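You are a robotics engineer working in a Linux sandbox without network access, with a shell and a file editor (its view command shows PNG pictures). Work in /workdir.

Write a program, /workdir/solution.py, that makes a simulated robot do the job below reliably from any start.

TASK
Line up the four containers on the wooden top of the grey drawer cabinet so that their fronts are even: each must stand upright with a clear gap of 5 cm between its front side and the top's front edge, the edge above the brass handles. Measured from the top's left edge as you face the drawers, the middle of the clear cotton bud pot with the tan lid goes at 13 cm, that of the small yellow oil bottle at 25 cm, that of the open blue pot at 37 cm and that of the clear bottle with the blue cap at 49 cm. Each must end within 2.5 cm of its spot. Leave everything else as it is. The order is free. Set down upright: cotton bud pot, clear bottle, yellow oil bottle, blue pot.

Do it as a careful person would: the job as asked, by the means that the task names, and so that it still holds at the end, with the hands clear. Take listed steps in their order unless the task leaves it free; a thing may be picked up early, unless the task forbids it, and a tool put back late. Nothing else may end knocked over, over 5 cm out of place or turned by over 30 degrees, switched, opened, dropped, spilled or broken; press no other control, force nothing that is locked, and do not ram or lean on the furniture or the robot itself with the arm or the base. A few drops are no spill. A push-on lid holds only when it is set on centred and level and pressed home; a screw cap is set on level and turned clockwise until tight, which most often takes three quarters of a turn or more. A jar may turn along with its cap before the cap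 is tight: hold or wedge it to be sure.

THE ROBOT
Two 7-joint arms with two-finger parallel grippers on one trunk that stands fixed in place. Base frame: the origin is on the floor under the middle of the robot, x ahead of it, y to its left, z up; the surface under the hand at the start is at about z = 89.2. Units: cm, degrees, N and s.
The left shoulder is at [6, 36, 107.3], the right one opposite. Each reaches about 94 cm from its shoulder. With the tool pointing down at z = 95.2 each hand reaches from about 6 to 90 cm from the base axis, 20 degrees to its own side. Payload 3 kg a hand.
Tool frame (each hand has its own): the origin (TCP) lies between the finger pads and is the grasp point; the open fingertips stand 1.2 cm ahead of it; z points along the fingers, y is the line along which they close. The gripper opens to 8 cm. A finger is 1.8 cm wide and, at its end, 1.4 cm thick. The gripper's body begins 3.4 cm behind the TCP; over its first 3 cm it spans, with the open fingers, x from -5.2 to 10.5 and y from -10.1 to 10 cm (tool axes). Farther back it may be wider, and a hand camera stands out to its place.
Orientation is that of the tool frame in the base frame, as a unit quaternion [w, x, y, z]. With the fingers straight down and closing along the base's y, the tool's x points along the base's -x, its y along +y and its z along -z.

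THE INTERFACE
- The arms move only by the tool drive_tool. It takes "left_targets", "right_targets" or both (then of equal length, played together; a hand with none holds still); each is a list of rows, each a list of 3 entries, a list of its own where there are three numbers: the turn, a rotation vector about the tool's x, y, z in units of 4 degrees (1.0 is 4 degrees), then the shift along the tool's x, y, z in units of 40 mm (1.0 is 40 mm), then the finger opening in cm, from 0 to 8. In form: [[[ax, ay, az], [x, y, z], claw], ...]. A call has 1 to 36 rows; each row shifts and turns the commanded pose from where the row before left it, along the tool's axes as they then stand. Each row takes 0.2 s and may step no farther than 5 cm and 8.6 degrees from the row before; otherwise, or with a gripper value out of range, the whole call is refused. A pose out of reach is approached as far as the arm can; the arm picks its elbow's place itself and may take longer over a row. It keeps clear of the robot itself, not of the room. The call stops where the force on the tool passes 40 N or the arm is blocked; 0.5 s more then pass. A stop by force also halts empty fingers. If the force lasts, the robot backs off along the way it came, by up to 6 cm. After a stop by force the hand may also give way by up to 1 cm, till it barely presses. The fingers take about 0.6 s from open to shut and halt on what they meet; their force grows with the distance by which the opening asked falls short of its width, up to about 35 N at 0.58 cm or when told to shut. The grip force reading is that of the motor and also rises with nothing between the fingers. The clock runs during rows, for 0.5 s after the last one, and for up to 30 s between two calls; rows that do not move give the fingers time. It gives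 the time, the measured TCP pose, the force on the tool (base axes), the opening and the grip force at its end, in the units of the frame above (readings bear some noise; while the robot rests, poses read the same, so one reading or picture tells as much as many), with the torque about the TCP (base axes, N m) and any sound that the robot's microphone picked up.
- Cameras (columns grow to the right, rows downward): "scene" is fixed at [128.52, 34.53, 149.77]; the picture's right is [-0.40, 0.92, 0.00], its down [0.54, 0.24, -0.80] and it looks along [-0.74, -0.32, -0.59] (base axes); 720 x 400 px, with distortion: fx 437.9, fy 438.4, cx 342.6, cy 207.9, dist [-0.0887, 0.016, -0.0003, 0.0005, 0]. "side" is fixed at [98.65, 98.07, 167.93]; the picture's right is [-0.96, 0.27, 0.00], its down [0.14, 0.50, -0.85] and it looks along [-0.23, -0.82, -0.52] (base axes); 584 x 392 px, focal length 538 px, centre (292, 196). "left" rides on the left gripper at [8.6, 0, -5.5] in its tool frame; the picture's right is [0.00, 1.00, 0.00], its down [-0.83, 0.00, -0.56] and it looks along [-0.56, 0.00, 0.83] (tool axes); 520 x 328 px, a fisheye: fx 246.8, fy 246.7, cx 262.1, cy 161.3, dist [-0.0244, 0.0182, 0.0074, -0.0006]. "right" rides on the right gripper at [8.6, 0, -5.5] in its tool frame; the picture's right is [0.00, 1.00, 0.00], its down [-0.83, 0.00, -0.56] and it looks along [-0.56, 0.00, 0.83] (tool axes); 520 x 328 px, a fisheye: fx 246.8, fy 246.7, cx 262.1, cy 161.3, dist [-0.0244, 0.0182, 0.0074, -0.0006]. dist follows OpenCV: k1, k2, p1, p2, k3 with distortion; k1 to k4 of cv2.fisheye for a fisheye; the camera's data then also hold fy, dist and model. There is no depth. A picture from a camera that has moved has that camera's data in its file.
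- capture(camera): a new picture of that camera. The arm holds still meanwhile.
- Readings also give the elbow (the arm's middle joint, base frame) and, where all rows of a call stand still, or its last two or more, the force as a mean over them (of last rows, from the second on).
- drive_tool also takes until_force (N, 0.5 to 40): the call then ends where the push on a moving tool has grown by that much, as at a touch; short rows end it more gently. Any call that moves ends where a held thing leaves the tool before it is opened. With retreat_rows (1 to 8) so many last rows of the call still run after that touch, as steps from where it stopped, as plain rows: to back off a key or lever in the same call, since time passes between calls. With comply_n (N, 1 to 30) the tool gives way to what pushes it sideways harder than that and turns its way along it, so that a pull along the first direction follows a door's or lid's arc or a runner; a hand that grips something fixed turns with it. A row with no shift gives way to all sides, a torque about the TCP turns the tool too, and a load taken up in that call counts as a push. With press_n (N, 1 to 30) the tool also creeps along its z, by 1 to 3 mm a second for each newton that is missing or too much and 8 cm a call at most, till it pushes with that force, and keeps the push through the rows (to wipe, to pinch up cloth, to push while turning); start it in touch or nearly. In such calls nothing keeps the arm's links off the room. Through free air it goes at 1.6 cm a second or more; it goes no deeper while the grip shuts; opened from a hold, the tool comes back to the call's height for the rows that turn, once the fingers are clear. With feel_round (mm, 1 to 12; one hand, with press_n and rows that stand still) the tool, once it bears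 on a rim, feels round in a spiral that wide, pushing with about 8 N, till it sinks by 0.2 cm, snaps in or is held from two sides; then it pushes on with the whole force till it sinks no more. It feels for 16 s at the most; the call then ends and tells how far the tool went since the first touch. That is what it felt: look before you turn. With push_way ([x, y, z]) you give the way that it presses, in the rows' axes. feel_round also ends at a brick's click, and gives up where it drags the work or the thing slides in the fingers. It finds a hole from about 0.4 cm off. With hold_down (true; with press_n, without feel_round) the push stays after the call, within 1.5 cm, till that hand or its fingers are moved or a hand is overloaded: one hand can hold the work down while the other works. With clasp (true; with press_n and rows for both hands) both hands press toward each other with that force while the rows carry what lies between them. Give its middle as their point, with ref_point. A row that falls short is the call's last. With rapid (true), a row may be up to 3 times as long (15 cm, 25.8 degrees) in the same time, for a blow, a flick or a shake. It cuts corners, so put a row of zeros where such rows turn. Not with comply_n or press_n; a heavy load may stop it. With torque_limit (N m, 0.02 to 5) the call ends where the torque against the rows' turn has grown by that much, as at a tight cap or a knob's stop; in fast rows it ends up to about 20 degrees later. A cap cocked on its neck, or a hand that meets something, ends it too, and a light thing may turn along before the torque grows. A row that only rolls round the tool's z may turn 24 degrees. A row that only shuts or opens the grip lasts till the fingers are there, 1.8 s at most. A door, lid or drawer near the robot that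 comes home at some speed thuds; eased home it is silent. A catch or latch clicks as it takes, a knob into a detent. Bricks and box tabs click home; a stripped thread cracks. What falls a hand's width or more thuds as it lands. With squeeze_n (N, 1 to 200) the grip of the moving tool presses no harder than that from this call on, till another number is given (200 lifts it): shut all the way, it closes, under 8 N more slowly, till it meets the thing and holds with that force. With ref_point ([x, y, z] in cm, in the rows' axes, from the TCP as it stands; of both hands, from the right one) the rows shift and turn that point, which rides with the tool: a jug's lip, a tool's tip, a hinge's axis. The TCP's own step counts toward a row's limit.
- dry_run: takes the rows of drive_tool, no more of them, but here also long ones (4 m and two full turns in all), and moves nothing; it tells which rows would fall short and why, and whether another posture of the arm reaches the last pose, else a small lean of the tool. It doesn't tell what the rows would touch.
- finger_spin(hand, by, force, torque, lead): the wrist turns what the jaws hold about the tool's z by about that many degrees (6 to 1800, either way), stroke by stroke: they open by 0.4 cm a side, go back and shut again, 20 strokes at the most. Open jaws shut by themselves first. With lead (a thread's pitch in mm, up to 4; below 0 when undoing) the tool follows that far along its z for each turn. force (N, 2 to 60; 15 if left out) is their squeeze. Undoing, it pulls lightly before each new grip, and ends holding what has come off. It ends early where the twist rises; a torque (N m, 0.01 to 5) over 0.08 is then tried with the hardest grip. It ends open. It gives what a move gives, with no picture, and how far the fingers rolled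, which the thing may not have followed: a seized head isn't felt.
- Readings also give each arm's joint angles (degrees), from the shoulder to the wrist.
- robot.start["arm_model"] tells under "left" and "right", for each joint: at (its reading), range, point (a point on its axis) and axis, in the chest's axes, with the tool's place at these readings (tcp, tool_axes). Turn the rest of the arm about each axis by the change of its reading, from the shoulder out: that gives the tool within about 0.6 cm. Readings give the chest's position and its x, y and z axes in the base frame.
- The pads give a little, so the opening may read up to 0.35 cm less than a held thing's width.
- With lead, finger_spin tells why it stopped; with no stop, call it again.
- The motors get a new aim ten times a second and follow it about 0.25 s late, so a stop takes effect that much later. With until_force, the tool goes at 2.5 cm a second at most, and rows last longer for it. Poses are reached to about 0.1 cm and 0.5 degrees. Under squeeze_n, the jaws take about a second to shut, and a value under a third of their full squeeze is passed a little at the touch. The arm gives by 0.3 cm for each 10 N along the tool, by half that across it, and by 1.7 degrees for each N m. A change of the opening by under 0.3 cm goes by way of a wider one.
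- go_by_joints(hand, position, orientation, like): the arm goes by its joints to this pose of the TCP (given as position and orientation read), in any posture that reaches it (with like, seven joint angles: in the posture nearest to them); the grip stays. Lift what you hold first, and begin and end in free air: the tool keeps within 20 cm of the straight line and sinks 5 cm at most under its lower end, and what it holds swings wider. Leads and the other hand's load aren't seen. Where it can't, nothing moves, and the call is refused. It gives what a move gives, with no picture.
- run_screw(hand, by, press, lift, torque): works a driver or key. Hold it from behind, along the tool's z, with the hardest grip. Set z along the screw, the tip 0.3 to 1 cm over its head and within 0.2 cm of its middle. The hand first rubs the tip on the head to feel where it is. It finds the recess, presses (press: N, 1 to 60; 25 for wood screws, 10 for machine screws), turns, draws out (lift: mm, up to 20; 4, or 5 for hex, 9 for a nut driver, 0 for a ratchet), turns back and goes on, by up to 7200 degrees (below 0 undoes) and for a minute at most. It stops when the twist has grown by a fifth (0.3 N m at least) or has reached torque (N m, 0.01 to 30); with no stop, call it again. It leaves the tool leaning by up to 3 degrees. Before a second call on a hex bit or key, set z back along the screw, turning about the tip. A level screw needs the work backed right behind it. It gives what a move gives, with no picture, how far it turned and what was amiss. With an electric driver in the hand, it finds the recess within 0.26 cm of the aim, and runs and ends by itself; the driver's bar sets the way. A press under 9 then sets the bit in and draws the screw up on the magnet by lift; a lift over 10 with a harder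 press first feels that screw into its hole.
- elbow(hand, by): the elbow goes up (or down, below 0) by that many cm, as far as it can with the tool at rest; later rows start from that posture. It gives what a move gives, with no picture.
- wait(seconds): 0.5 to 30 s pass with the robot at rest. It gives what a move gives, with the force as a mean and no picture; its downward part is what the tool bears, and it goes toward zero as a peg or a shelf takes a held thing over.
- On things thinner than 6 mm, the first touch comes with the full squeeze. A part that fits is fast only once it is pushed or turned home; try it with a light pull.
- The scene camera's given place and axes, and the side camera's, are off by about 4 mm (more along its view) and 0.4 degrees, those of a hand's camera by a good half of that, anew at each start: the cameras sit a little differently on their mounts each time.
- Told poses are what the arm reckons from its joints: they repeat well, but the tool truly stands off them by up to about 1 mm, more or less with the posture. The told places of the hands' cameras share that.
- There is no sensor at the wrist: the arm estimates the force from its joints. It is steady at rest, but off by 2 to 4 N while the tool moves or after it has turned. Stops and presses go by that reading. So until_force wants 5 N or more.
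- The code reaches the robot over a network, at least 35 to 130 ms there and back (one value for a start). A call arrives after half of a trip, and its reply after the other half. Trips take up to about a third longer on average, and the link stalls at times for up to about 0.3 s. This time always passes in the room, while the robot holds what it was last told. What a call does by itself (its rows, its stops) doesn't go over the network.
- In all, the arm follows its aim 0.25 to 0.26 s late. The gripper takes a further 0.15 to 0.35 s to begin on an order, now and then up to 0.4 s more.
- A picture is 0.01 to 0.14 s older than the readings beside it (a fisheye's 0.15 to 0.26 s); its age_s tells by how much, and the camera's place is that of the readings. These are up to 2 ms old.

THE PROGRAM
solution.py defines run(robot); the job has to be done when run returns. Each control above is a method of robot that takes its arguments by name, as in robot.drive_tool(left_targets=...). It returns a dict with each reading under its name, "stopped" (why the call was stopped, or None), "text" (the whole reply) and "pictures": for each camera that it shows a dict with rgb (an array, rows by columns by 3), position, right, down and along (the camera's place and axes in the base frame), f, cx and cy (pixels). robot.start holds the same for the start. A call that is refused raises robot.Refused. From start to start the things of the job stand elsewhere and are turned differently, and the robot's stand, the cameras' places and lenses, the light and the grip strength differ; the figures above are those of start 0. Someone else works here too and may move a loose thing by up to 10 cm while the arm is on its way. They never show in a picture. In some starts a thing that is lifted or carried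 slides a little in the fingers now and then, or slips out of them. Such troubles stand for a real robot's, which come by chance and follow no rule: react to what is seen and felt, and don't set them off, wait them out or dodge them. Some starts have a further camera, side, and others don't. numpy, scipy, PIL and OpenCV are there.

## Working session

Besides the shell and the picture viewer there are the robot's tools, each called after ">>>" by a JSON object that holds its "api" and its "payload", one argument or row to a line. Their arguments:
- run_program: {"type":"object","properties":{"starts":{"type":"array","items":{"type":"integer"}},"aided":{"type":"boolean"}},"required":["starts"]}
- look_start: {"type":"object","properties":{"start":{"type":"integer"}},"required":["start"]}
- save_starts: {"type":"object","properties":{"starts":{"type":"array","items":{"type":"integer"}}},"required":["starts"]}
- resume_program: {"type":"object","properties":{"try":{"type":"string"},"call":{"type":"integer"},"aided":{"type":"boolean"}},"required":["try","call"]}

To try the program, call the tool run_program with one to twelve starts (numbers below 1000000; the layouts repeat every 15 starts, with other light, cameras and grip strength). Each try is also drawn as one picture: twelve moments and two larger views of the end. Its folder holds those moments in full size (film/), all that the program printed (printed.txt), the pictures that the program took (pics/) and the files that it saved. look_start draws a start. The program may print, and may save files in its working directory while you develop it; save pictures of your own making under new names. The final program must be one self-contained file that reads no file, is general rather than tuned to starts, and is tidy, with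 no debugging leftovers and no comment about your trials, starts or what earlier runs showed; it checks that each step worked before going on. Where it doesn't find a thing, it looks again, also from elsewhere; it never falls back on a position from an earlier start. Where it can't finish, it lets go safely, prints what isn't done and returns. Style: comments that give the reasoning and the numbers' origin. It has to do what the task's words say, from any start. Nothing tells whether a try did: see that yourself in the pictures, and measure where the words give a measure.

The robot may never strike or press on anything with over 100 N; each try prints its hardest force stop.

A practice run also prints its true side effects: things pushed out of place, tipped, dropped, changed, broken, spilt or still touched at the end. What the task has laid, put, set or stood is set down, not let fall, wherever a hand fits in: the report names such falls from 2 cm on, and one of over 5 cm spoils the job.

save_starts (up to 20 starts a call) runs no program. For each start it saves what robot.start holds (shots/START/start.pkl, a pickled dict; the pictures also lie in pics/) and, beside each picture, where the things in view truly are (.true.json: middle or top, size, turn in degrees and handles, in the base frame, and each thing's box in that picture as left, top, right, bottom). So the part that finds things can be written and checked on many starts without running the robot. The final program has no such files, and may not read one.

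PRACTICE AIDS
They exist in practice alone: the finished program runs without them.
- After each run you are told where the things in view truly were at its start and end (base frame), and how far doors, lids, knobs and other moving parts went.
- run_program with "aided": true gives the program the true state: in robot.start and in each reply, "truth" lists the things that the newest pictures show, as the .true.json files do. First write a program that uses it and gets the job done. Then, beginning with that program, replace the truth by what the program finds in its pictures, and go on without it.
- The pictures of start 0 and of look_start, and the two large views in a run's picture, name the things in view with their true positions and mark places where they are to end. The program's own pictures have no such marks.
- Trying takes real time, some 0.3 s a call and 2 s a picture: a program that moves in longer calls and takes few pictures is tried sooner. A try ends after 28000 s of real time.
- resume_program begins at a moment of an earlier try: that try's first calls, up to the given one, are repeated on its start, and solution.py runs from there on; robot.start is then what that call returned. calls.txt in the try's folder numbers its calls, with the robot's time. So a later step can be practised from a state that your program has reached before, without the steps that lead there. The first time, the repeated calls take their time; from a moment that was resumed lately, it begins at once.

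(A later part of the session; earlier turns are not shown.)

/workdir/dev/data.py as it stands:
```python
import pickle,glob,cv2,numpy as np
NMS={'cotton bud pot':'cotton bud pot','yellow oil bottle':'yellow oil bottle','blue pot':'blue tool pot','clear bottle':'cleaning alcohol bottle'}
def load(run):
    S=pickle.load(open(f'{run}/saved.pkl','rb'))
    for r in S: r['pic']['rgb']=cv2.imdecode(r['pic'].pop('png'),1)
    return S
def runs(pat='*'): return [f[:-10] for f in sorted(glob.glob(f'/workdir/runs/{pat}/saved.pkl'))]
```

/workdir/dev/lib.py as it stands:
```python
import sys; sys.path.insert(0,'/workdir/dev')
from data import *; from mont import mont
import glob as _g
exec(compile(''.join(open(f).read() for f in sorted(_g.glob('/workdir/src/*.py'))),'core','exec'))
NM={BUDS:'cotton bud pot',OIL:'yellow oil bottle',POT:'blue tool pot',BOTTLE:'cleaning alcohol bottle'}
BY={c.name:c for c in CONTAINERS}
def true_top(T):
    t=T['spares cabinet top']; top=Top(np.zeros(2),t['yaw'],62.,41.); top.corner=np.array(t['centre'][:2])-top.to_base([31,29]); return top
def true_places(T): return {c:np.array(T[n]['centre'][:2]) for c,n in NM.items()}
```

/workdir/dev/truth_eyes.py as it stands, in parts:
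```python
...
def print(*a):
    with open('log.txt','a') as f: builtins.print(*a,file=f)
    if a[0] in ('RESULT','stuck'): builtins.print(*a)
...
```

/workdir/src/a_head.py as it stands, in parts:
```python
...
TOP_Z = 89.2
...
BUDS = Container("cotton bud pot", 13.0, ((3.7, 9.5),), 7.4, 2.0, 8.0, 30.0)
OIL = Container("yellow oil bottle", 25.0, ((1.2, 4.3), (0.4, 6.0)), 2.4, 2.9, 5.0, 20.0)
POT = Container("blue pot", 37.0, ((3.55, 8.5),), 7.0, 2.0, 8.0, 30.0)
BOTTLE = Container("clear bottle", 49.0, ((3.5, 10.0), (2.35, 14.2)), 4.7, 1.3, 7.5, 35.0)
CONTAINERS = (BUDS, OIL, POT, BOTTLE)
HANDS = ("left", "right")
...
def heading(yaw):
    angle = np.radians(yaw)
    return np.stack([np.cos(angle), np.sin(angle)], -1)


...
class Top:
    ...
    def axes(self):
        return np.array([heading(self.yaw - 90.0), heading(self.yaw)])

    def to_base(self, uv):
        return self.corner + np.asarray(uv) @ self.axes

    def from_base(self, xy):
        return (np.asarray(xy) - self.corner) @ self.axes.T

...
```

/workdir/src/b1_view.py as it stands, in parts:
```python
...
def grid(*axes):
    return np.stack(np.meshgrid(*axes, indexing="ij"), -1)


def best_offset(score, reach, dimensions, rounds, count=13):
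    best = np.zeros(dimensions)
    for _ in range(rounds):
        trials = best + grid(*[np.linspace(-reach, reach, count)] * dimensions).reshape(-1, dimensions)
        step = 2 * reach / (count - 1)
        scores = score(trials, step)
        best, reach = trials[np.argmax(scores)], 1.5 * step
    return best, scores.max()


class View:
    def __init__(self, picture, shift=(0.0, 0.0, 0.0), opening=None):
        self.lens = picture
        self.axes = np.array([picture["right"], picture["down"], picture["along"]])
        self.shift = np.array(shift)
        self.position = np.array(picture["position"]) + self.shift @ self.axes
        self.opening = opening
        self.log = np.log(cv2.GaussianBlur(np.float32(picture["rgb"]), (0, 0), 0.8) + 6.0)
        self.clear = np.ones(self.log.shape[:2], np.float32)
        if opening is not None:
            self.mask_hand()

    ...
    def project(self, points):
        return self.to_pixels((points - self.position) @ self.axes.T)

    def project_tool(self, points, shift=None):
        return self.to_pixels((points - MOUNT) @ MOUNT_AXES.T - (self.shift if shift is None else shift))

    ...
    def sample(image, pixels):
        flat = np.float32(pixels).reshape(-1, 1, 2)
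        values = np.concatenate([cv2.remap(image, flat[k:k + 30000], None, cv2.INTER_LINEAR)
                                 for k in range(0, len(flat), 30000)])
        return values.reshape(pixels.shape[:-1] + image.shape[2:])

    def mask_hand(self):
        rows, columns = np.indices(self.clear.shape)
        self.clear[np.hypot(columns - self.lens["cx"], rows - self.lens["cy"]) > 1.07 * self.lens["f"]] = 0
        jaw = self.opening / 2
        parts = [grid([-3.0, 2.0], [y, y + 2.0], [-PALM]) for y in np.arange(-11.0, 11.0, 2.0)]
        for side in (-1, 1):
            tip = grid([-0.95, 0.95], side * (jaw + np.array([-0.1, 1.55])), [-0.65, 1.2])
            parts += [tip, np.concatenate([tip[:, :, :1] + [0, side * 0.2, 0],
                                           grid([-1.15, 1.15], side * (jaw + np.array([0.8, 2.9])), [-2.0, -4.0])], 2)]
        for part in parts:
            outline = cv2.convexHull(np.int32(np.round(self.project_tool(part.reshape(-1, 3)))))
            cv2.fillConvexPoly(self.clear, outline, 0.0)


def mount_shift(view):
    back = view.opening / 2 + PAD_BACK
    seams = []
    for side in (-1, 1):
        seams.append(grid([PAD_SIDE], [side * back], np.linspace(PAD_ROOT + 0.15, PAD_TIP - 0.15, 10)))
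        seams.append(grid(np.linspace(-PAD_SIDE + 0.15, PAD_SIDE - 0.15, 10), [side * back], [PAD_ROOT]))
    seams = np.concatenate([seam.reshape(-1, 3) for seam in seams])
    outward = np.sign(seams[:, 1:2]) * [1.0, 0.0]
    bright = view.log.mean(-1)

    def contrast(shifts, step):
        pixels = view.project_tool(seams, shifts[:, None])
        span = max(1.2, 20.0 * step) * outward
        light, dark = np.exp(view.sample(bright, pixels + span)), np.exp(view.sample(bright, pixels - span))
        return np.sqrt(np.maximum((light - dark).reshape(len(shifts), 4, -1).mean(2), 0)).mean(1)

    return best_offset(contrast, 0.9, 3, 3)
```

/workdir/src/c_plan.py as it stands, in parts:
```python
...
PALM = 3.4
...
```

View /workdir/dev/m1.png

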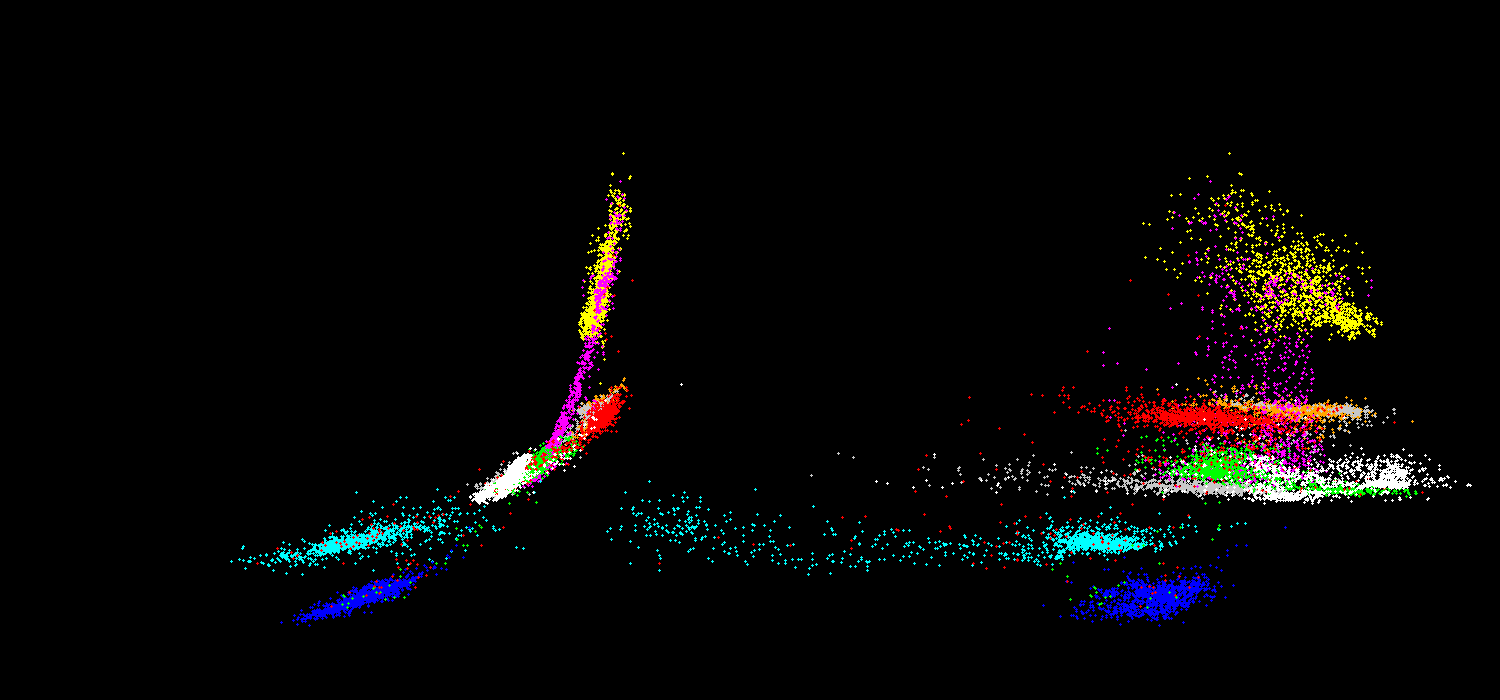

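```bash
cd /workdir; python3 - <<'E'
s=open('src/b1_view.py').read()
s=s.replace('''        self.log = np.log(cv2.GaussianBlur(np.float32(picture["rgb"]), (0, 0), 0.8) + 6.0)
        self.clear = np.ones(self.log.shape[:2], np.float32)
''','''        red, green, blue = cv2.split(np.log(cv2.GaussianBlur(np.float32(picture["rgb"]), (0, 0), 0.8) + 6.0))
        self.tone = cv2.merge([red - green, green - blue, green])
        self.like = {}
        self.clear = np.ones(green.shape, np.float32)
''')
s=s.replace('''    def mask_hand(self):''','''    def balance(self, on_wood):
        pixels = self.project(at_height(on_wood, 0.0))
        pixels = pixels[self.sample(self.clear, pixels) > 0.9]
        self.wood = np.median(self.sample(self.tone, pixels), axis=0)
        self.classify(self.wood)

    def classify(self, wood):
        redder, yellower, _ = cv2.split(self.tone - np.float32(wood))
        bluish = ramp(redder, -0.26, -0.33)
        violet = ramp(yellower - 0.6 * redder, -0.42, -0.50)
        self.like = {"tan": ramp(np.hypot(redder, 0.7 * (yellower - 0.03)), 0.17, 0.09),
                     "grey": ramp(np.hypot(redder + 0.19, 0.7 * (yellower + 0.31)), 0.16, 0.09),
                     "yellow": ramp(yellower, 0.17, 0.35),
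                     "teal": bluish * (1 - violet),
                     "blue": bluish * violet}
        for likeness in self.like.values():
            likeness *= self.clear

    def mask_hand(self):''')
s=s.replace('''def best_offset(''','''def ramp(value, zero_at, one_at):
    return np.clip((value - zero_at) / (one_at - zero_at), 0.0, 1.0)


def at_height(xy, height):
    xy = np.asarray(xy)
    return np.concatenate([xy, np.broadcast_to(TOP_Z + height, xy.shape[:-1])[..., None]], -1)


def best_offset(''')
s=s.replace("    bright = view.log.mean(-1)\n","    bright = np.exp(view.tone[..., 2])\n").replace("np.exp(view.sample(bright, pixels + span)), np.exp(view.sample(bright, pixels - span))","view.sample(bright, pixels + span), view.sample(bright, pixels - span)")
s=s.replace("span = max(1.2, 20.0 * step) * outward","span = max(1.2, 15.0 * step) * outward").replace("return best_offset(contrast, 0.9, 3, 3)","return best_offset(contrast, 1.0, 3, 3, count=17)")
s=s.replace("grid([-3.0, 2.0], [y, y + 2.0], [-PALM])","grid([-2.2, 5.0], [y, y + 2.0], [-PALM, -5.5])")
open('src/b1_view.py','w').write(s)
E
cat > src/b2_find.py <<'E'


# ---------------------------------------------------------------- finding the top

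TOP_THICKNESS = 2.2
HANDLE_LEDGE = 1.3


def wooden_patch(views):
    floor_plan = grid(np.arange(15.0, 140.0), np.arange(-80.0, 80.0))
    wooden, seen = np.ones(floor_plan.shape[:2], bool), np.zeros(floor_plan.shape[:2], bool)
    for view in views:
        warmth = view.tone[..., 0] + view.tone[..., 1]
        palm = view.project_tool(grid([1.0], np.linspace(-1.5, 1.5, 9), [-PALM - 0.1]))
        pixels = view.project(at_height(floor_plan, 0.0))
        clear = view.sample(view.clear, pixels) > 0.9
        wooden &= ~clear | (view.sample(warmth, pixels) > np.median(warmth[-3:, 200:320]) + 0.24)
        seen |= clear
    labels, count = ndimage.label(ndimage.binary_opening(wooden & seen, iterations=2))
    if not count:
        return np.empty((0, 2))
    return floor_plan[labels == 1 + np.argmax(np.bincount(labels.ravel())[1:])]


def handle_evidence(top, views):
    best = 0.0
    for view in views:
        if top.from_base(view.position[:2])[1] < -8.0:
            wall = grid(top.width / 2 + np.array([-3.0, 0.0, 3.0, -18.0, -14.0, 14.0, 18.0]), [0.0],
                        np.arange(-50.0, -5.0, 0.5))
            pixels = view.project(at_height(top.to_base(wall[..., :2]), wall[..., 2]))
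            brass = view.sample(np.maximum(view.like["tan"], view.like["yellow"]), pixels)
            best = max(best, brass[:3].mean() - brass[3:].mean())
    return best


def edge_line(views, start, end, thickness, reach):
    along = (end - start) / np.linalg.norm(end - start)
    outward = np.array([along[1], -along[0]])
    t = np.linspace(0.0, 1.0, 40)[:, None]

    def contrast(shifts, step):
        line = (1 - t) * (start + shifts[:, None, :1] * outward) + t * (end + shifts[:, None, 1:] * outward)
        span = max(0.4, step) * outward
        total = 0.0
        for view in views:
            height = -thickness if (view.position[:2] - start) @ outward > 0 else 0.0
            inside, outside = (view.project(at_height(line + side * span, height)) for side in (-1, 1))
            step_down = view.sample(view.like["tan"], inside) - view.sample(view.like["tan"], outside)
            warmth = view.tone[..., 0] + view.tone[..., 1]
            drop = np.tanh(2.0 * (view.sample(warmth, inside) - view.sample(warmth, outside)))
            total = total + (np.maximum(step_down, 0) * drop * view.sample(view.clear, outside)).mean(1)
        return total

    shift, score = best_offset(contrast, reach, 2, 3, count=17)
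    return start + shift[0] * outward, end + shift[1] * outward, score


def find_top(views):
    patch = wooden_patch(views)
    if len(patch) < 900:
        return None
    for view in views:
        view.balance(patch)
    corners = cv2.boxPoints(cv2.minAreaRect(np.float32(patch))).astype(float)
    corners = corners[np.argsort(np.arctan2(*(corners - corners.mean(0)).T[::-1]))]
    options = []
    for k in range(4):
        side = corners[(k + 1) % 4] - corners[k]
        options.append(Top(corners[k], np.degrees(np.arctan2(side[0], -side[1])), np.linalg.norm(side),
                           np.linalg.norm(corners[k - 1] - corners[k])))
    evidence = [handle_evidence(option, views) for option in options]
    rough = options[int(np.argmax(evidence))]
    a, b, front_score = edge_line(views, *rough.to_base([[3.0, 0.0], [rough.width - 3.0, 0.0]]), TOP_THICKNESS, 5.0)
    top = Top(a, np.degrees(np.arctan2(b[0] - a[0], a[1] - b[1])), rough.width, rough.free_depth)
    *left, left_score = edge_line(views, *rough.to_base([[0.0, 30.0], [0.0, 3.0]]), TOP_THICKNESS, 5.0)
    top.corner = top.to_base([top.from_base(left)[:, 0] @ [0.3, 0.7], 0.0])
    *right, right_score = edge_line(views, *rough.to_base([[rough.width, 3.0], [rough.width, 30.0]]), TOP_THICKNESS, 5.0)
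    top.width = top.from_base(right)[:, 0].mean()
    u, v = top.from_base(patch).T
    depth = np.percentile(v[np.abs(u - top.width / 2) < top.width / 4], 99.5)
    *back, back_score = edge_line(views, *top.to_base([[0.75 * top.width, depth], [0.25 * top.width, depth]]), 0.0, 6.0)
    top.free_depth = top.from_base(back)[:, 1].mean() - HANDLE_LEDGE
    top.debug = (np.round(evidence, 2), np.round([front_score, left_score, right_score, back_score], 2), len(patch), round(rough.yaw,1), round(depth,1))
    return top


# ---------------------------------------------------------------- finding the containers

@dataclass(frozen=True)
class Look:
    colour: str
    rings: tuple
    body: tuple = None
    shading: float = 0.0


LOOKS = {BUDS: Look("tan", ((3.7, 8.3), (3.7, 9.45)), (2.3, 0.8, 4.5), 3.0),
         OIL: Look("yellow", ((1.2, 1.95), (1.2, 3.8), (0.55, 4.55))),
         POT: Look("teal", ((2.9, 0.0), (3.22, 0.6), (3.5, 8.5))),
         BOTTLE: Look("blue", ((2.35, 11.6), (2.35, 14.15)))}


def presence(view, item, xy):
    look = LOOKS[item]
    xy = np.asarray(xy)[..., None, :]
    toward = view.position[:2] - xy
    toward /= np.linalg.norm(toward, axis=-1, keepdims=True) + 1e-9
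    aside = toward[..., ::-1] * [1, -1]

    def share(colour, probes):
        probes = np.reshape(probes, (-1, 3))
        points = at_height(xy + probes[:, :1] * aside + probes[:, 1:2] * toward, probes[:, 2])
        return view.sample(view.like[colour], view.project(points)).mean(-1)

    radius, low, high = max(look.rings)[0], look.rings[0][1], look.rings[-1][1]
    heights = low + (high - low) * np.array([0.2, 0.5, 0.8])
    ring = heading(np.arange(0.0, 360.0, 45.0))
    inside = share(look.colour, [[*point, height] for point in 0.75 * radius * ring for height in heights])
    if look.body:
        radius, low, high = look.body
        front = 0.8 * radius * heading(np.linspace(20.0, 160.0, 5))
        return inside * share("grey", [[*point, height] for point in front for height in np.linspace(low, high, 4)])
    beside = share(look.colour, grid([-radius - 1.0, radius + 1.0], [0.0], heights))
    return inside * (1.0 - beside)


def outline(view, item, at):
    circle = heading(np.arange(0.0, 360.0, 4.0))
    points = np.concatenate([at_height(at[:2] + radius * circle, at[2] + height) for radius, height in LOOKS[item].rings])
    pixels = view.project(points)
    hull = cv2.convexHull(np.float32(pixels), returnPoints=False).ravel()
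    hull = np.append(hull, hull[0])
    marks = np.cumsum([0.0, *np.linalg.norm(np.diff(pixels[hull], axis=0), axis=1)])
    even = np.linspace(0.0, marks[-1], 72, endpoint=False)
    points = np.column_stack([np.interp(even, marks, column) for column in points[hull].T])
    pixels = view.project(points)
    normals = (np.roll(pixels, -1, 0) - np.roll(pixels, 1, 0))[:, ::-1] * [1, -1]
    return points, normals / (np.linalg.norm(normals, axis=1, keepdims=True) + 1e-9)


def fit_outline(views, item, at, reach, dimensions):
    look = LOOKS[item]
    weights = np.float32([4.0, 3.0, look.shading])
    at = np.array(at, float)

    def contrast(offsets, step):
        offsets = np.pad(offsets, ((0, 0), (0, 3 - dimensions)))
        total = 0.0
        for view in views:
            points, normals = outline(view, item, at)
            pixels = view.project(points + offsets[:, None])
            per_cm = view.lens["f"] / np.linalg.norm(points.mean(0) - view.position)
            span = max(1.5, 0.7 * step * per_cm, 0.08 * per_cm) * normals
            change = (view.sample(view.tone, pixels - span) - view.sample(view.tone, pixels + span)) * weights
            total = total + (view.sample(view.like[look.colour], pixels - 1.5 * span)
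                             * view.sample(view.clear, pixels + span)
                             * np.tanh(np.linalg.norm(change, axis=-1) / 1.5)).mean(1)
        return total / len(views)

    for _ in range(3):
        offset, score = best_offset(contrast, reach, dimensions, 1, count=11)
        at[:dimensions] += offset
        reach *= 0.35
    return at, score


def locate(views, item, top):
    margin = item.radius - 1.0
    places = top.to_base(grid(np.arange(margin, top.width - margin, 0.7),
                              np.arange(margin, top.free_depth + 8.0, 0.7)).reshape(-1, 2))
    scores = np.array([presence(view, item, places) for view in views])
    best = np.argmax(np.sum(scores ** 2, axis=0))
    good = [view for view, score in zip(views, scores[:, best]) if score > 0.5]
    if not good:
        return None, scores[:, best], 0, 0
    at, score = fit_outline(good, item, [*places[best], 0.0], 2.0, 2)
    far = np.linalg.norm(places - places[best], axis=1) > 8
    return at[:2], scores[:, best], score, scores[:, far].max()
E
cat > dev/t_find.py <<'E'
from lib import *
import time,collections
np.set_printoptions(suppress=True,linewidth=200)
E=collections.defaultdict(list)
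for run in runs(sys.argv[1] if len(sys.argv)>1 else '*'):
    S=load(run); sv=[r for r in S if r['tag'][0]=='survey' and r['cam'] in HANDS]
    sh={r['cam']:mount_shift(View(r['pic'],opening=8.))[0] for r in sv[:2]}
    mk=lambda r:View(r['pic'],sh[r['cam']],r['state'][r['cam']+'_width'])
    t0=time.time(); V=[mk(r) for r in sv[:2]]; top=find_top(V); tt=true_top(sv[0]['truth']); wood={h:v.wood for h,v in zip(HANDS,V)}
    print(run[-11:],tt.from_base(top.corner).round(2),round(top.yaw,2),round(top.width,1),round(top.free_depth,1),top.debug,'%.1fs'%(time.time()-t0))
    for k in range(0,len(sv),2):
        V=[mk(r) for r in sv[k:k+2]]; pl=true_places(sv[k+1]['truth'])
        for h,v in zip(HANDS,V): v.classify(wood[h])
        for c in CONTAINERS:
            xy,sc,fs,second=locate(V,c,top)
            if xy is None or np.linalg.norm(xy-pl[c])>.8: print('   BAD',k,c.name,None if xy is None else (xy-pl[c]).round(1),sc.round(2),round(fs,2))
            else: E['survey',c.name].append([*(xy-pl[c]),0,sc.max(),fs,second])
    for r in S:
        if r['tag'][0] in('gate','hover','around','gripped','carried','released'):
            c=BY[r['tag'][1]]; v=mk(r); v.classify(wood[r['cam']]); t=r['truth'][NM[c]]; p=np.array([*t['centre'][:2],t['foot_top_z'][0]-89.2])
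            at,fs=fit_outline([v],c,p+[.5,-.5,0],1.5,2 if r['tag'][0]=='gate' else 3)
            e=at-p; a=v.axes[0][:2]
            E[r['tag'][0],c.name].append([e[:2]@a,e[:2]@[a[1],-a[0]],e[2],presence(v,c,at[:2]),fs,0])
for k in sorted(E):
    X=np.array(E[k]); print(k[0].ljust(8),k[1][:6],len(X),'mean',X.mean(0)[:3].round(2),'sd',X.std(0)[:3].round(2),'max',np.abs(X[:,:3]).max(0).round(2),'pres min %.2f fit min %.2f med %.2f second %.2f'%(X[:,3].min(),X[:,4].min(),np.median(X[:,4]),X[:,5].max()))
E
cd dev; time python3 t_find.py
```

```text
/004_start3 [0.82 0.17] -44.83 61.4 25.3 (array([0.  , 0.  , 0.  , 0.46]), array([0.95, 0.63, 1.01, 0.25], dtype=float32), 1301, np.float64(-45.0), np.float64(28.8)) 0.1s
/005_start0 [-0.1  0.3] -44.98 61.8 18.8 (array([0.  , 0.  , 0.  , 0.48]), array([0.82, 0.65, 0.83, 0.38], dtype=float32), 1039, np.float64(-45.0), np.float64(21.4)) 0.1s
/005_start1 [0.62 0.1 ] -44.64 61.4 40.9 (array([0.  , 0.  , 0.  , 0.55]), array([0.79, 0.63, 0.96, 0.78], dtype=float32), 1520, np.float64(-45.0), np.float64(41.6)) 0.1s
005_start10 [ 0.24 -0.02] -44.71 61.7 41.2 (array([0.  , 0.  , 0.  , 0.54]), array([0.86, 0.58, 0.79, 0.69], dtype=float32), 1555, np.float64(-45.0), np.float64(40.3)) 0.1s
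005_start11 [0.54 0.08] -44.78 61.3 40.7 (array([0.  , 0.  , 0.  , 0.56]), array([0.78, 0.42, 1.03, 0.73], dtype=float32), 1659, np.float64(-45.0), np.float64(41.6)) 0.1s
005_start12 [ 0.37 -0.33] -44.76 61.4 41.3 (array([0. , 0. , 0. , 0.5]), array([0.82, 0.58, 0.83, 0.57], dtype=float32), 1527, np.float64(-45.0), np.float64(42.0)) 0.1s
/005_start2 [0.44 0.04] -44.91 61.5 41.0 (array([0.  , 0.  , 0.  , 0.49]), array([0.87, 0.66, 0.96, 0.66], dtype=float32), 1954, np.float64(-45.0), np.float64(41.7)) 0.1s
/005_start4 [0.09 0.23] -45.15 61.6 41.1 (array([0.  , 0.  , 0.  , 0.51]), array([0.76, 0.63, 0.89, 0.74], dtype=float32), 1620, np.float64(-45.0), np.float64(41.6)) 0.1s
/005_start5 [ 1.83 -0.73] -36.33 65.9 36.9 (array([0.  , 0.  , 0.  , 0.42]), array([0.07, 0.67, 0.17, 0.6 ], dtype=float32), 1625, np.float64(-30.1), np.float64(39.8)) 0.1s
/005_start6 [0.35 0.38] -45.13 42.0 40.5 (array([0., 0., 0., 0.]), array([0.79, 0.65, 0.02, 0.69], dtype=float32), 956, np.float64(-46.8), np.float64(41.5)) 0.1s
   BAD 4 clear bottle None [0. 0.] 0
   BAD 6 clear bottle None [0. 0.] 0
   BAD 8 clear bottle None [0. 0.] 0
/005_start7 [0.34 0.65] -45.24 61.4 40.5 (array([0. , 0. , 0. , 0.5]), array([0.83, 0.58, 0.87, 0.56], dtype=float32), 1622, np.float64(-45.0), np.float64(41.2)) 0.1s
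   BAD 0 yellow oil bottle [ 1.1 -1.9] [0.94 0.  ] 0.51
   BAD 2 yellow oil bottle [ 0.4 -0.7] [0.99 0.  ] 0.65
   BAD 6 yellow oil bottle [ 0.4 -0.7] [0.99 0.04] 0.67
/005_start8 [0.72 0.08] -44.83 61.3 40.9 (array([0. , 0. , 0. , 0.5]), array([0.84, 0.6 , 0.94, 0.65], dtype=float32), 1715, np.float64(-45.0), np.float64(41.7)) 0.1s
   BAD 6 blue pot [-0.5 -0.7] [0.99 0.75] 0.57
   BAD 6 clear bottle [-0.4 -0.7] [1.   0.91] 0.57
/005_start9 [0.73 0.08] -44.88 61.4 17.5 (array([0.  , 0.  , 0.  , 0.52]), array([0.81, 0.61, 0.97, 0.29], dtype=float32), 976, np.float64(-45.0), np.float64(25.3)) 0.1s
   BAD 6 blue pot None [0.23 0.06] 0
around   blue p 13 mean [ 0.42  1.3  -0.53] sd [0.33 0.59 1.08] max [0.92 2.13 1.93] pres min 0.42 fit min 0.06 med 0.09 second 0.00
around   clear  13 mean [ 0.13  0.6  -0.56] sd [0.12 0.44 0.47] max [0.38 1.34 1.39] pres min 0.16 fit min 0.31 med 0.34 second 0.00
around   cotton 12 mean [-0.48  1.57 -0.48] sd [1.03 1.42 1.03] max [2.65 3.17 2.21] pres min 0.00 fit min 0.01 med 0.03 second 0.00
around   yellow 13 mean [ 0.02  1.3  -0.36] sd [0.1  0.55 0.43] max [0.18 2.75 1.36] pres min 0.12 fit min 0.36 med 0.46 second 0.00
carried  blue p 13 mean [ 0.4   1.59 -0.89] sd [0.29 0.36 0.86] max [0.82 2.06 1.8 ] pres min 0.43 fit min 0.05 med 0.07 second 0.00
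carried  clear  13 mean [ 0.11  1.52 -1.6 ] sd [0.11 0.41 0.41] max [0.39 1.95 2.1 ] pres min 0.50 fit min 0.22 med 0.24 second 0.00
carried  cotton 12 mean [-0.27  1.45 -0.68] sd [1.06 1.22 1.07] max [2.78 2.65 2.21] pres min 0.00 fit min 0.01 med 0.13 second 0.00
carried  yellow 13 mean [ 0.1   2.27 -0.84] sd [0.1  0.38 0.8 ] max [0.31 2.7  2.14] pres min 0.42 fit min 0.23 med 0.27 second 0.00
gate     blue p 14 mean [-0.04  0.17  0.  ] sd [0.09 0.13 0.  ] max [0.21 0.54 0.  ] pres min 0.64 fit min 0.36 med 0.46 second 0.00
gate     clear  13 mean [-0.01  0.03  0.  ] sd [0.06 0.12 0.  ] max [0.15 0.2  0.  ] pres min 0.91 fit min 0.32 med 0.51 second 0.00
gate     cotton 15 mean [-0.02  0.22  0.  ] sd [0.11 0.18 0.  ] max [0.22 0.61 0.  ] pres min 0.20 fit min 0.48 med 0.58 second 0.00
gate     yellow 13 mean [-0.    0.33  0.  ] sd [0.14 0.14 0.  ] max [0.24 0.55 0.  ] pres min 0.95 fit min 0.62 med 0.68 second 0.00
gripped  blue p 13 mean [ 0.41  1.32 -0.37] sd [0.32 0.58 1.19] max [0.95 2.25 2.1 ] pres min 0.49 fit min 0.05 med 0.08 second 0.00
gripped  clear  13 mean [ 0.15  1.58 -1.66] sd [0.1  0.38 0.37] max [0.38 2.1  2.02] pres min 0.04 fit min 0.23 med 0.24 second 0.00
gripped  cotton 12 mean [-0.31  1.47 -0.51] sd [0.78 1.44 1.06] max [2.01 3.25 2.21] pres min 0.00 fit min 0.01 med 0.03 second 0.00
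gripped  yellow 13 mean [ 0.1   2.67 -0.93] sd [0.1  0.3  0.77] max [0.27 3.26 2.21] pres min 0.00 fit min 0.24 med 0.27 second 0.00
hover    blue p 14 mean [ 0.03  0.23 -0.16] sd [0.14 0.51 0.57] max [0.45 2.   2.21] pres min 0.62 fit min 0.13 med 0.35 second 0.00
hover    clear  13 mean [ 0.01  0.24 -0.23] sd [0.07 0.04 0.07] max [0.16 0.32 0.37] pres min 0.96 fit min 0.56 med 0.67 second 0.00
hover    cotton 15 mean [-0.01  0.23  0.  ] sd [0.11 0.17 0.11] max [0.22 0.58 0.2 ] pres min 0.64 fit min 0.45 med 0.57 second 0.00
hover    yellow 13 mean [-0.    0.46 -0.15] sd [0.11 0.14 0.19] max [0.21 0.81 0.43] pres min 0.91 fit min 0.61 med 0.69 second 0.00
released blue p 13 mean [-0.03  0.1  -0.03] sd [0.08 0.15 0.08] max [0.17 0.49 0.21] pres min 0.45 fit min 0.23 med 0.38 second 0.00
released clear  13 mean [ 0.01  0.22 -0.22] sd [0.08 0.05 0.07] max [0.15 0.3  0.3 ] pres min 0.95 fit min 0.44 med 0.57 second 0.00
released cotton 12 mean [-0.    0.39  0.1 ] sd [0.09 0.64 0.23] max [0.11 2.47 0.85] pres min 0.46 fit min 0.41 med 0.56 second 0.00
released yellow 13 mean [ 0.01  0.4  -0.09] sd [0.07 0.09 0.16] max [0.12 0.54 0.36] pres min 0.91 fit min 0.64 med 0.70 second 0.00
survey   blue p 66 mean [-0.05 -0.23  0.  ] sd [0.21 0.27 0.  ] max [0.53 0.65 0.  ] pres min 0.73 fit min 0.36 med 0.53 second 0.80
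survey   clear  64 mean [-0.05 -0.05  0.  ] sd [0.11 0.25 0.  ] max [0.29 0.62 0.  ] pres min 0.90 fit min 0.43 med 0.58 second 0.08
survey   cotton 68 mean [-0.15  0.01  0.  ] sd [0.22 0.2  0.  ] max [0.62 0.5  0.  ] pres min 0.97 fit min 0.58 med 0.70 second 0.55
survey   yellow 65 mean [ 0.09 -0.24  0.  ] sd [0.19 0.2  0.  ] max [0.58 0.65 0.  ] pres min 0.89 fit min 0.55 med 0.70 second 0.34
real	0m30.460s
user	0m30.339s
sys	0m0.296s
```

```bash
cd /workdir && ls -la . src dev runs && wc -l src/*.py dev/*.py && cat src/a_head.py src/b1_view.py
```

```text
.:
total 56
drwxr-xr-x  8 agent agent  4096 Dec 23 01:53 .
drwxr-xr-x 22 root  root   4096 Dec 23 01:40 ..
drwxr-xr-x  2 agent agent  4096 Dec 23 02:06 dev
drwxr-xr-x  2 agent agent  4096 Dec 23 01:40 pics
drwxr-xr-x 17 agent agent  4096 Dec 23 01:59 runs
drwxr-xr-x 22 agent agent  4096 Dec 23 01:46 shots
-rw-r--r--  1 agent agent 21077 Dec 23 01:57 solution.py
drwxr-xr-x  2 agent agent  4096 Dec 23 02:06 src
drwxr-xr-x  3 agent agent  4096 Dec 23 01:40 start0

dev:
total 5632
drwxr-xr-x 2 agent agent    4096 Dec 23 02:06 .
drwxr-xr-x 8 agent agent    4096 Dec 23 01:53 ..
-rw-r--r-- 1 agent agent     914 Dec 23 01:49 cam.py
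-rw-r--r-- 1 agent agent     425 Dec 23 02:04 data.py
-rw-r--r-- 1 agent agent    1154 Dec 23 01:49 fing.py
-rw-r--r-- 1 agent agent     582 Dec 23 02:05 lib.py
-rw-r--r-- 1 agent agent   50949 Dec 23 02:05 m1.png
-rw-r--r-- 1 agent agent 2174903 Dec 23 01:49 m2.png
-rw-r--r-- 1 agent agent 3475328 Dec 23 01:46 m3.png
-rw-r--r-- 1 agent agent     610 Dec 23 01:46 mont.py
-rw-r--r-- 1 agent agent    1031 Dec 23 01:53 plantest.py
-rw-r--r-- 1 agent agent    1685 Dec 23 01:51 probe_base.py
-rw-r--r-- 1 agent agent     929 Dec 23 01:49 prof.py
-rw-r--r-- 1 agent agent     821 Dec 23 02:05 t_cal.py
-rw-r--r-- 1 agent agent    2107 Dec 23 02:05 t_col.py
-rw-r--r-- 1 agent agent    1907 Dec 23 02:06 t_find.py
-rw-r--r-- 1 agent agent    1263 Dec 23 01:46 tab.py
-rw-r--r-- 1 agent agent    2463 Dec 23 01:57 truth_eyes.py

runs:
total 68
drwxr-xr-x 17 agent agent 4096 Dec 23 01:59 .
drwxr-xr-x  8 agent agent 4096 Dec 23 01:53 ..
drwxr-xr-x  4 agent agent 4096 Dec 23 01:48 002_start4
drwxr-xr-x  4 agent agent 4096 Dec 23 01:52 003_start3
drwxr-xr-x  4 agent agent 4096 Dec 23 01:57 004_start3
drwxr-xr-x  4 agent agent 4096 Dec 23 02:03 005_start0
drwxr-xr-x  4 agent agent 4096 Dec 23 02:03 005_start1
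drwxr-xr-x  4 agent agent 4096 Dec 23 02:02 005_start10
drwxr-xr-x  4 agent agent 4096 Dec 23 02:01 005_start11
drwxr-xr-x  4 agent agent 4096 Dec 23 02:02 005_start12
drwxr-xr-x  4 agent agent 4096 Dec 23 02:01 005_start2
drwxr-xr-x  4 agent agent 4096 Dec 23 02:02 005_start4
drwxr-xr-x  4 agent agent 4096 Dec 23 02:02 005_start5
drwxr-xr-x  4 agent agent 4096 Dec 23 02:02 005_start6
drwxr-xr-x  4 agent agent 4096 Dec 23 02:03 005_start7
drwxr-xr-x  4 agent agent 4096 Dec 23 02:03 005_start8
drwxr-xr-x  4 agent agent 4096 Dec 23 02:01 005_start9

src:
total 52
drwxr-xr-x 2 agent agent 4096 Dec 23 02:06 .
drwxr-xr-x 8 agent agent 4096 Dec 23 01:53 ..
-rw-r--r-- 1 agent agent 1831 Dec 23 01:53 a_head.py
-rw-r--r-- 1 agent agent 5663 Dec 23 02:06 b1_view.py
-rw-r--r-- 1 agent agent 8589 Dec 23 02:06 b2_find.py
-rw-r--r-- 1 agent agent 9540 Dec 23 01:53 c_plan.py
-rw-r--r-- 1 agent agent 3422 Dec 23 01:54 d_arms.py
-rw-r--r-- 1 agent agent 3821 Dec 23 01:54 e_job.py
   71 src/a_head.py
  125 src/b1_view.py
  179 src/b2_find.py
  208 src/c_plan.py
   78 src/d_arms.py
   82 src/e_job.py
   18 dev/cam.py
    7 dev/data.py
   18 dev/fing.py
    9 dev/lib.py
   12 dev/mont.py
   13 dev/plantest.py
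   32 dev/probe_base.py
   15 dev/prof.py
   15 dev/t_cal.py
   29 dev/t_col.py
   25 dev/t_find.py
   18 dev/tab.py
   46 dev/truth_eyes.py
 1000 total
"""Line up four containers along the front edge of the drawer cabinet's wooden top."""
import functools
from dataclasses import dataclass

import cv2
import numpy as np
from scipy import ndimage, optimize
from scipy.spatial.transform import Rotation

TOP_Z = 89.2
FRONT_GAP = 5.0


@dataclass(frozen=True)
class Container:
    name: str
    from_left: float
    solids: tuple      # (radius, height)
    grip_width: float
    grip_depth: float
    opening: float
    squeeze: float

    @property
    def radius(self):
        return self.solids[0][0]

    @property
    def height(self):
        return self.solids[-1][1]


BUDS = Container("cotton bud pot", 13.0, ((3.7, 9.5),), 7.4, 2.0, 8.0, 30.0)
OIL = Container("yellow oil bottle", 25.0, ((1.2, 4.3), (0.4, 6.0)), 2.4, 2.9, 5.0, 20.0)
POT = Container("blue pot", 37.0, ((3.55, 8.5),), 7.0, 2.0, 8.0, 30.0)
BOTTLE = Container("clear bottle", 49.0, ((3.5, 10.0), (2.35, 14.2)), 4.7, 1.3, 7.5, 35.0)
CONTAINERS = (BUDS, OIL, POT, BOTTLE)

HANDS = ("left", "right")
PARKED = {"left": np.array([54.0, 33.0, 126.0, -50.0, 20.0]),
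          "right": np.array([43.0, -34.0, 126.0, 40.0, 20.0])}


def heading(yaw):
    angle = np.radians(yaw)
    return np.stack([np.cos(angle), np.sin(angle)], -1)


def tool_rotation(yaw, tilt):
    return Rotation.from_euler("ZY", [yaw, 180.0 - tilt], degrees=True)


@dataclass
class Top:
    corner: np.ndarray
    yaw: float
    width: float
    free_depth: float

    @property
    def axes(self):
        return np.array([heading(self.yaw - 90.0), heading(self.yaw)])

    def to_base(self, uv):
        return self.corner + np.asarray(uv) @ self.axes

    def from_base(self, xy):
        return (np.asarray(xy) - self.corner) @ self.axes.T

    def spot(self, item):
        return self.to_base([item.from_left, FRONT_GAP + item.radius])


# ---------------------------------------------------------------- pictures

MOUNT = np.array([8.6, 0.0, -5.5])
MOUNT_AXES = np.array([[0.0, 1.0, 0.0], [-0.827, 0.0, -0.5622], [-0.5622, 0.0, 0.827]])
PAD_SIDE, PAD_BACK, PAD_ROOT, PAD_TIP = 0.87, 0.9, -0.55, 1.1


def grid(*axes):
    return np.stack(np.meshgrid(*axes, indexing="ij"), -1)


def ramp(value, zero_at, one_at):
    return np.clip((value - zero_at) / (one_at - zero_at), 0.0, 1.0)


def at_height(xy, height):
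    xy = np.asarray(xy)
    return np.concatenate([xy, np.broadcast_to(TOP_Z + height, xy.shape[:-1])[..., None]], -1)


def best_offset(score, reach, dimensions, rounds, count=13):
    best = np.zeros(dimensions)
    for _ in range(rounds):
        trials = best + grid(*[np.linspace(-reach, reach, count)] * dimensions).reshape(-1, dimensions)
        step = 2 * reach / (count - 1)
        scores = score(trials, step)
        best, reach = trials[np.argmax(scores)], 1.5 * step
    return best, scores.max()


class View:
    def __init__(self, picture, shift=(0.0, 0.0, 0.0), opening=None):
        self.lens = picture
        self.axes = np.array([picture["right"], picture["down"], picture["along"]])
        self.shift = np.array(shift)
        self.position = np.array(picture["position"]) + self.shift @ self.axes
        self.opening = opening
        red, green, blue = cv2.split(np.log(cv2.GaussianBlur(np.float32(picture["rgb"]), (0, 0), 0.8) + 6.0))
        self.tone = cv2.merge([red - green, green - blue, green])
        self.like = {}
        self.clear = np.ones(green.shape, np.float32)
        if opening is not None:
            self.mask_hand()

    def to_pixels(self, local):
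        x, y, z = np.moveaxis(local, -1, 0)
        lens = self.lens
        if lens.get("model") == "fisheye":
            off_axis = np.hypot(x, y) + 1e-9
            angle = np.minimum(np.arctan2(off_axis, z), 2.0)
            scale = angle * np.polyval([*lens["dist"][::-1], 1.0], angle ** 2) / off_axis
            x, y = x * scale, y * scale
        else:
            x, y = (np.clip(c / np.maximum(z, 1e-3), -1.3, 1.3) for c in (x, y))
            k1, k2, p1, p2, k3 = lens.get("dist", np.zeros(5))
            r2 = x * x + y * y
            scale = np.polyval([k3, k2, k1, 1.0], r2)
            x, y = (x * scale + 2 * p1 * x * y + p2 * (r2 + 2 * x * x),
                    y * scale + p1 * (r2 + 2 * y * y) + 2 * p2 * x * y)
        return np.stack([lens["f"] * x + lens["cx"], lens.get("fy", lens["f"]) * y + lens["cy"]], -1)

    def project(self, points):
        return self.to_pixels((points - self.position) @ self.axes.T)

    def project_tool(self, points, shift=None):
        return self.to_pixels((points - MOUNT) @ MOUNT_AXES.T - (self.shift if shift is None else shift))

    @staticmethod
    def sample(image, pixels):
        flat = np.float32(pixels).reshape(-1, 1, 2)
        values = np.concatenate([cv2.remap(image, flat[k:k + 30000], None, cv2.INTER_LINEAR)
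                                 for k in range(0, len(flat), 30000)])
        return values.reshape(pixels.shape[:-1] + image.shape[2:])

    def balance(self, on_wood):
        pixels = self.project(at_height(on_wood, 0.0))
        pixels = pixels[self.sample(self.clear, pixels) > 0.9]
        self.wood = np.median(self.sample(self.tone, pixels), axis=0)
        self.classify(self.wood)

    def classify(self, wood):
        redder, yellower, _ = cv2.split(self.tone - np.float32(wood))
        bluish = ramp(redder, -0.26, -0.33)
        violet = ramp(yellower - 0.6 * redder, -0.42, -0.50)
        self.like = {"tan": ramp(np.hypot(redder, 0.7 * (yellower - 0.03)), 0.17, 0.09),
                     "grey": ramp(np.hypot(redder + 0.19, 0.7 * (yellower + 0.31)), 0.16, 0.09),
                     "yellow": ramp(yellower, 0.17, 0.35),
                     "teal": bluish * (1 - violet),
                     "blue": bluish * violet}
        for likeness in self.like.values():
            likeness *= self.clear

    def mask_hand(self):
        rows, columns = np.indices(self.clear.shape)
        self.clear[np.hypot(columns - self.lens["cx"], rows - self.lens["cy"]) > 1.07 * self.lens["f"]] = 0
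        jaw = self.opening / 2
        parts = [grid([-2.2, 5.0], [y, y + 2.0], [-PALM, -5.5]) for y in np.arange(-11.0, 11.0, 2.0)]
        for side in (-1, 1):
            tip = grid([-0.95, 0.95], side * (jaw + np.array([-0.1, 1.55])), [-0.65, 1.2])
            parts += [tip, np.concatenate([tip[:, :, :1] + [0, side * 0.2, 0],
                                           grid([-1.15, 1.15], side * (jaw + np.array([0.8, 2.9])), [-2.0, -4.0])], 2)]
        for part in parts:
            outline = cv2.convexHull(np.int32(np.round(self.project_tool(part.reshape(-1, 3)))))
            cv2.fillConvexPoly(self.clear, outline, 0.0)


def mount_shift(view):
    back = view.opening / 2 + PAD_BACK
    seams = []
    for side in (-1, 1):
        seams.append(grid([PAD_SIDE], [side * back], np.linspace(PAD_ROOT + 0.15, PAD_TIP - 0.15, 10)))
        seams.append(grid(np.linspace(-PAD_SIDE + 0.15, PAD_SIDE - 0.15, 10), [side * back], [PAD_ROOT]))
    seams = np.concatenate([seam.reshape(-1, 3) for seam in seams])
    outward = np.sign(seams[:, 1:2]) * [1.0, 0.0]
    bright = np.exp(view.tone[..., 2])

    def contrast(shifts, step):
        pixels = view.project_tool(seams, shifts[:, None])
        span = max(1.2, 15.0 * step) * outward
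        light, dark = view.sample(bright, pixels + span), view.sample(bright, pixels - span)
        return np.sqrt(np.maximum((light - dark).reshape(len(shifts), 4, -1).mean(2), 0)).mean(1)

    return best_offset(contrast, 1.0, 3, 3, count=17)
```

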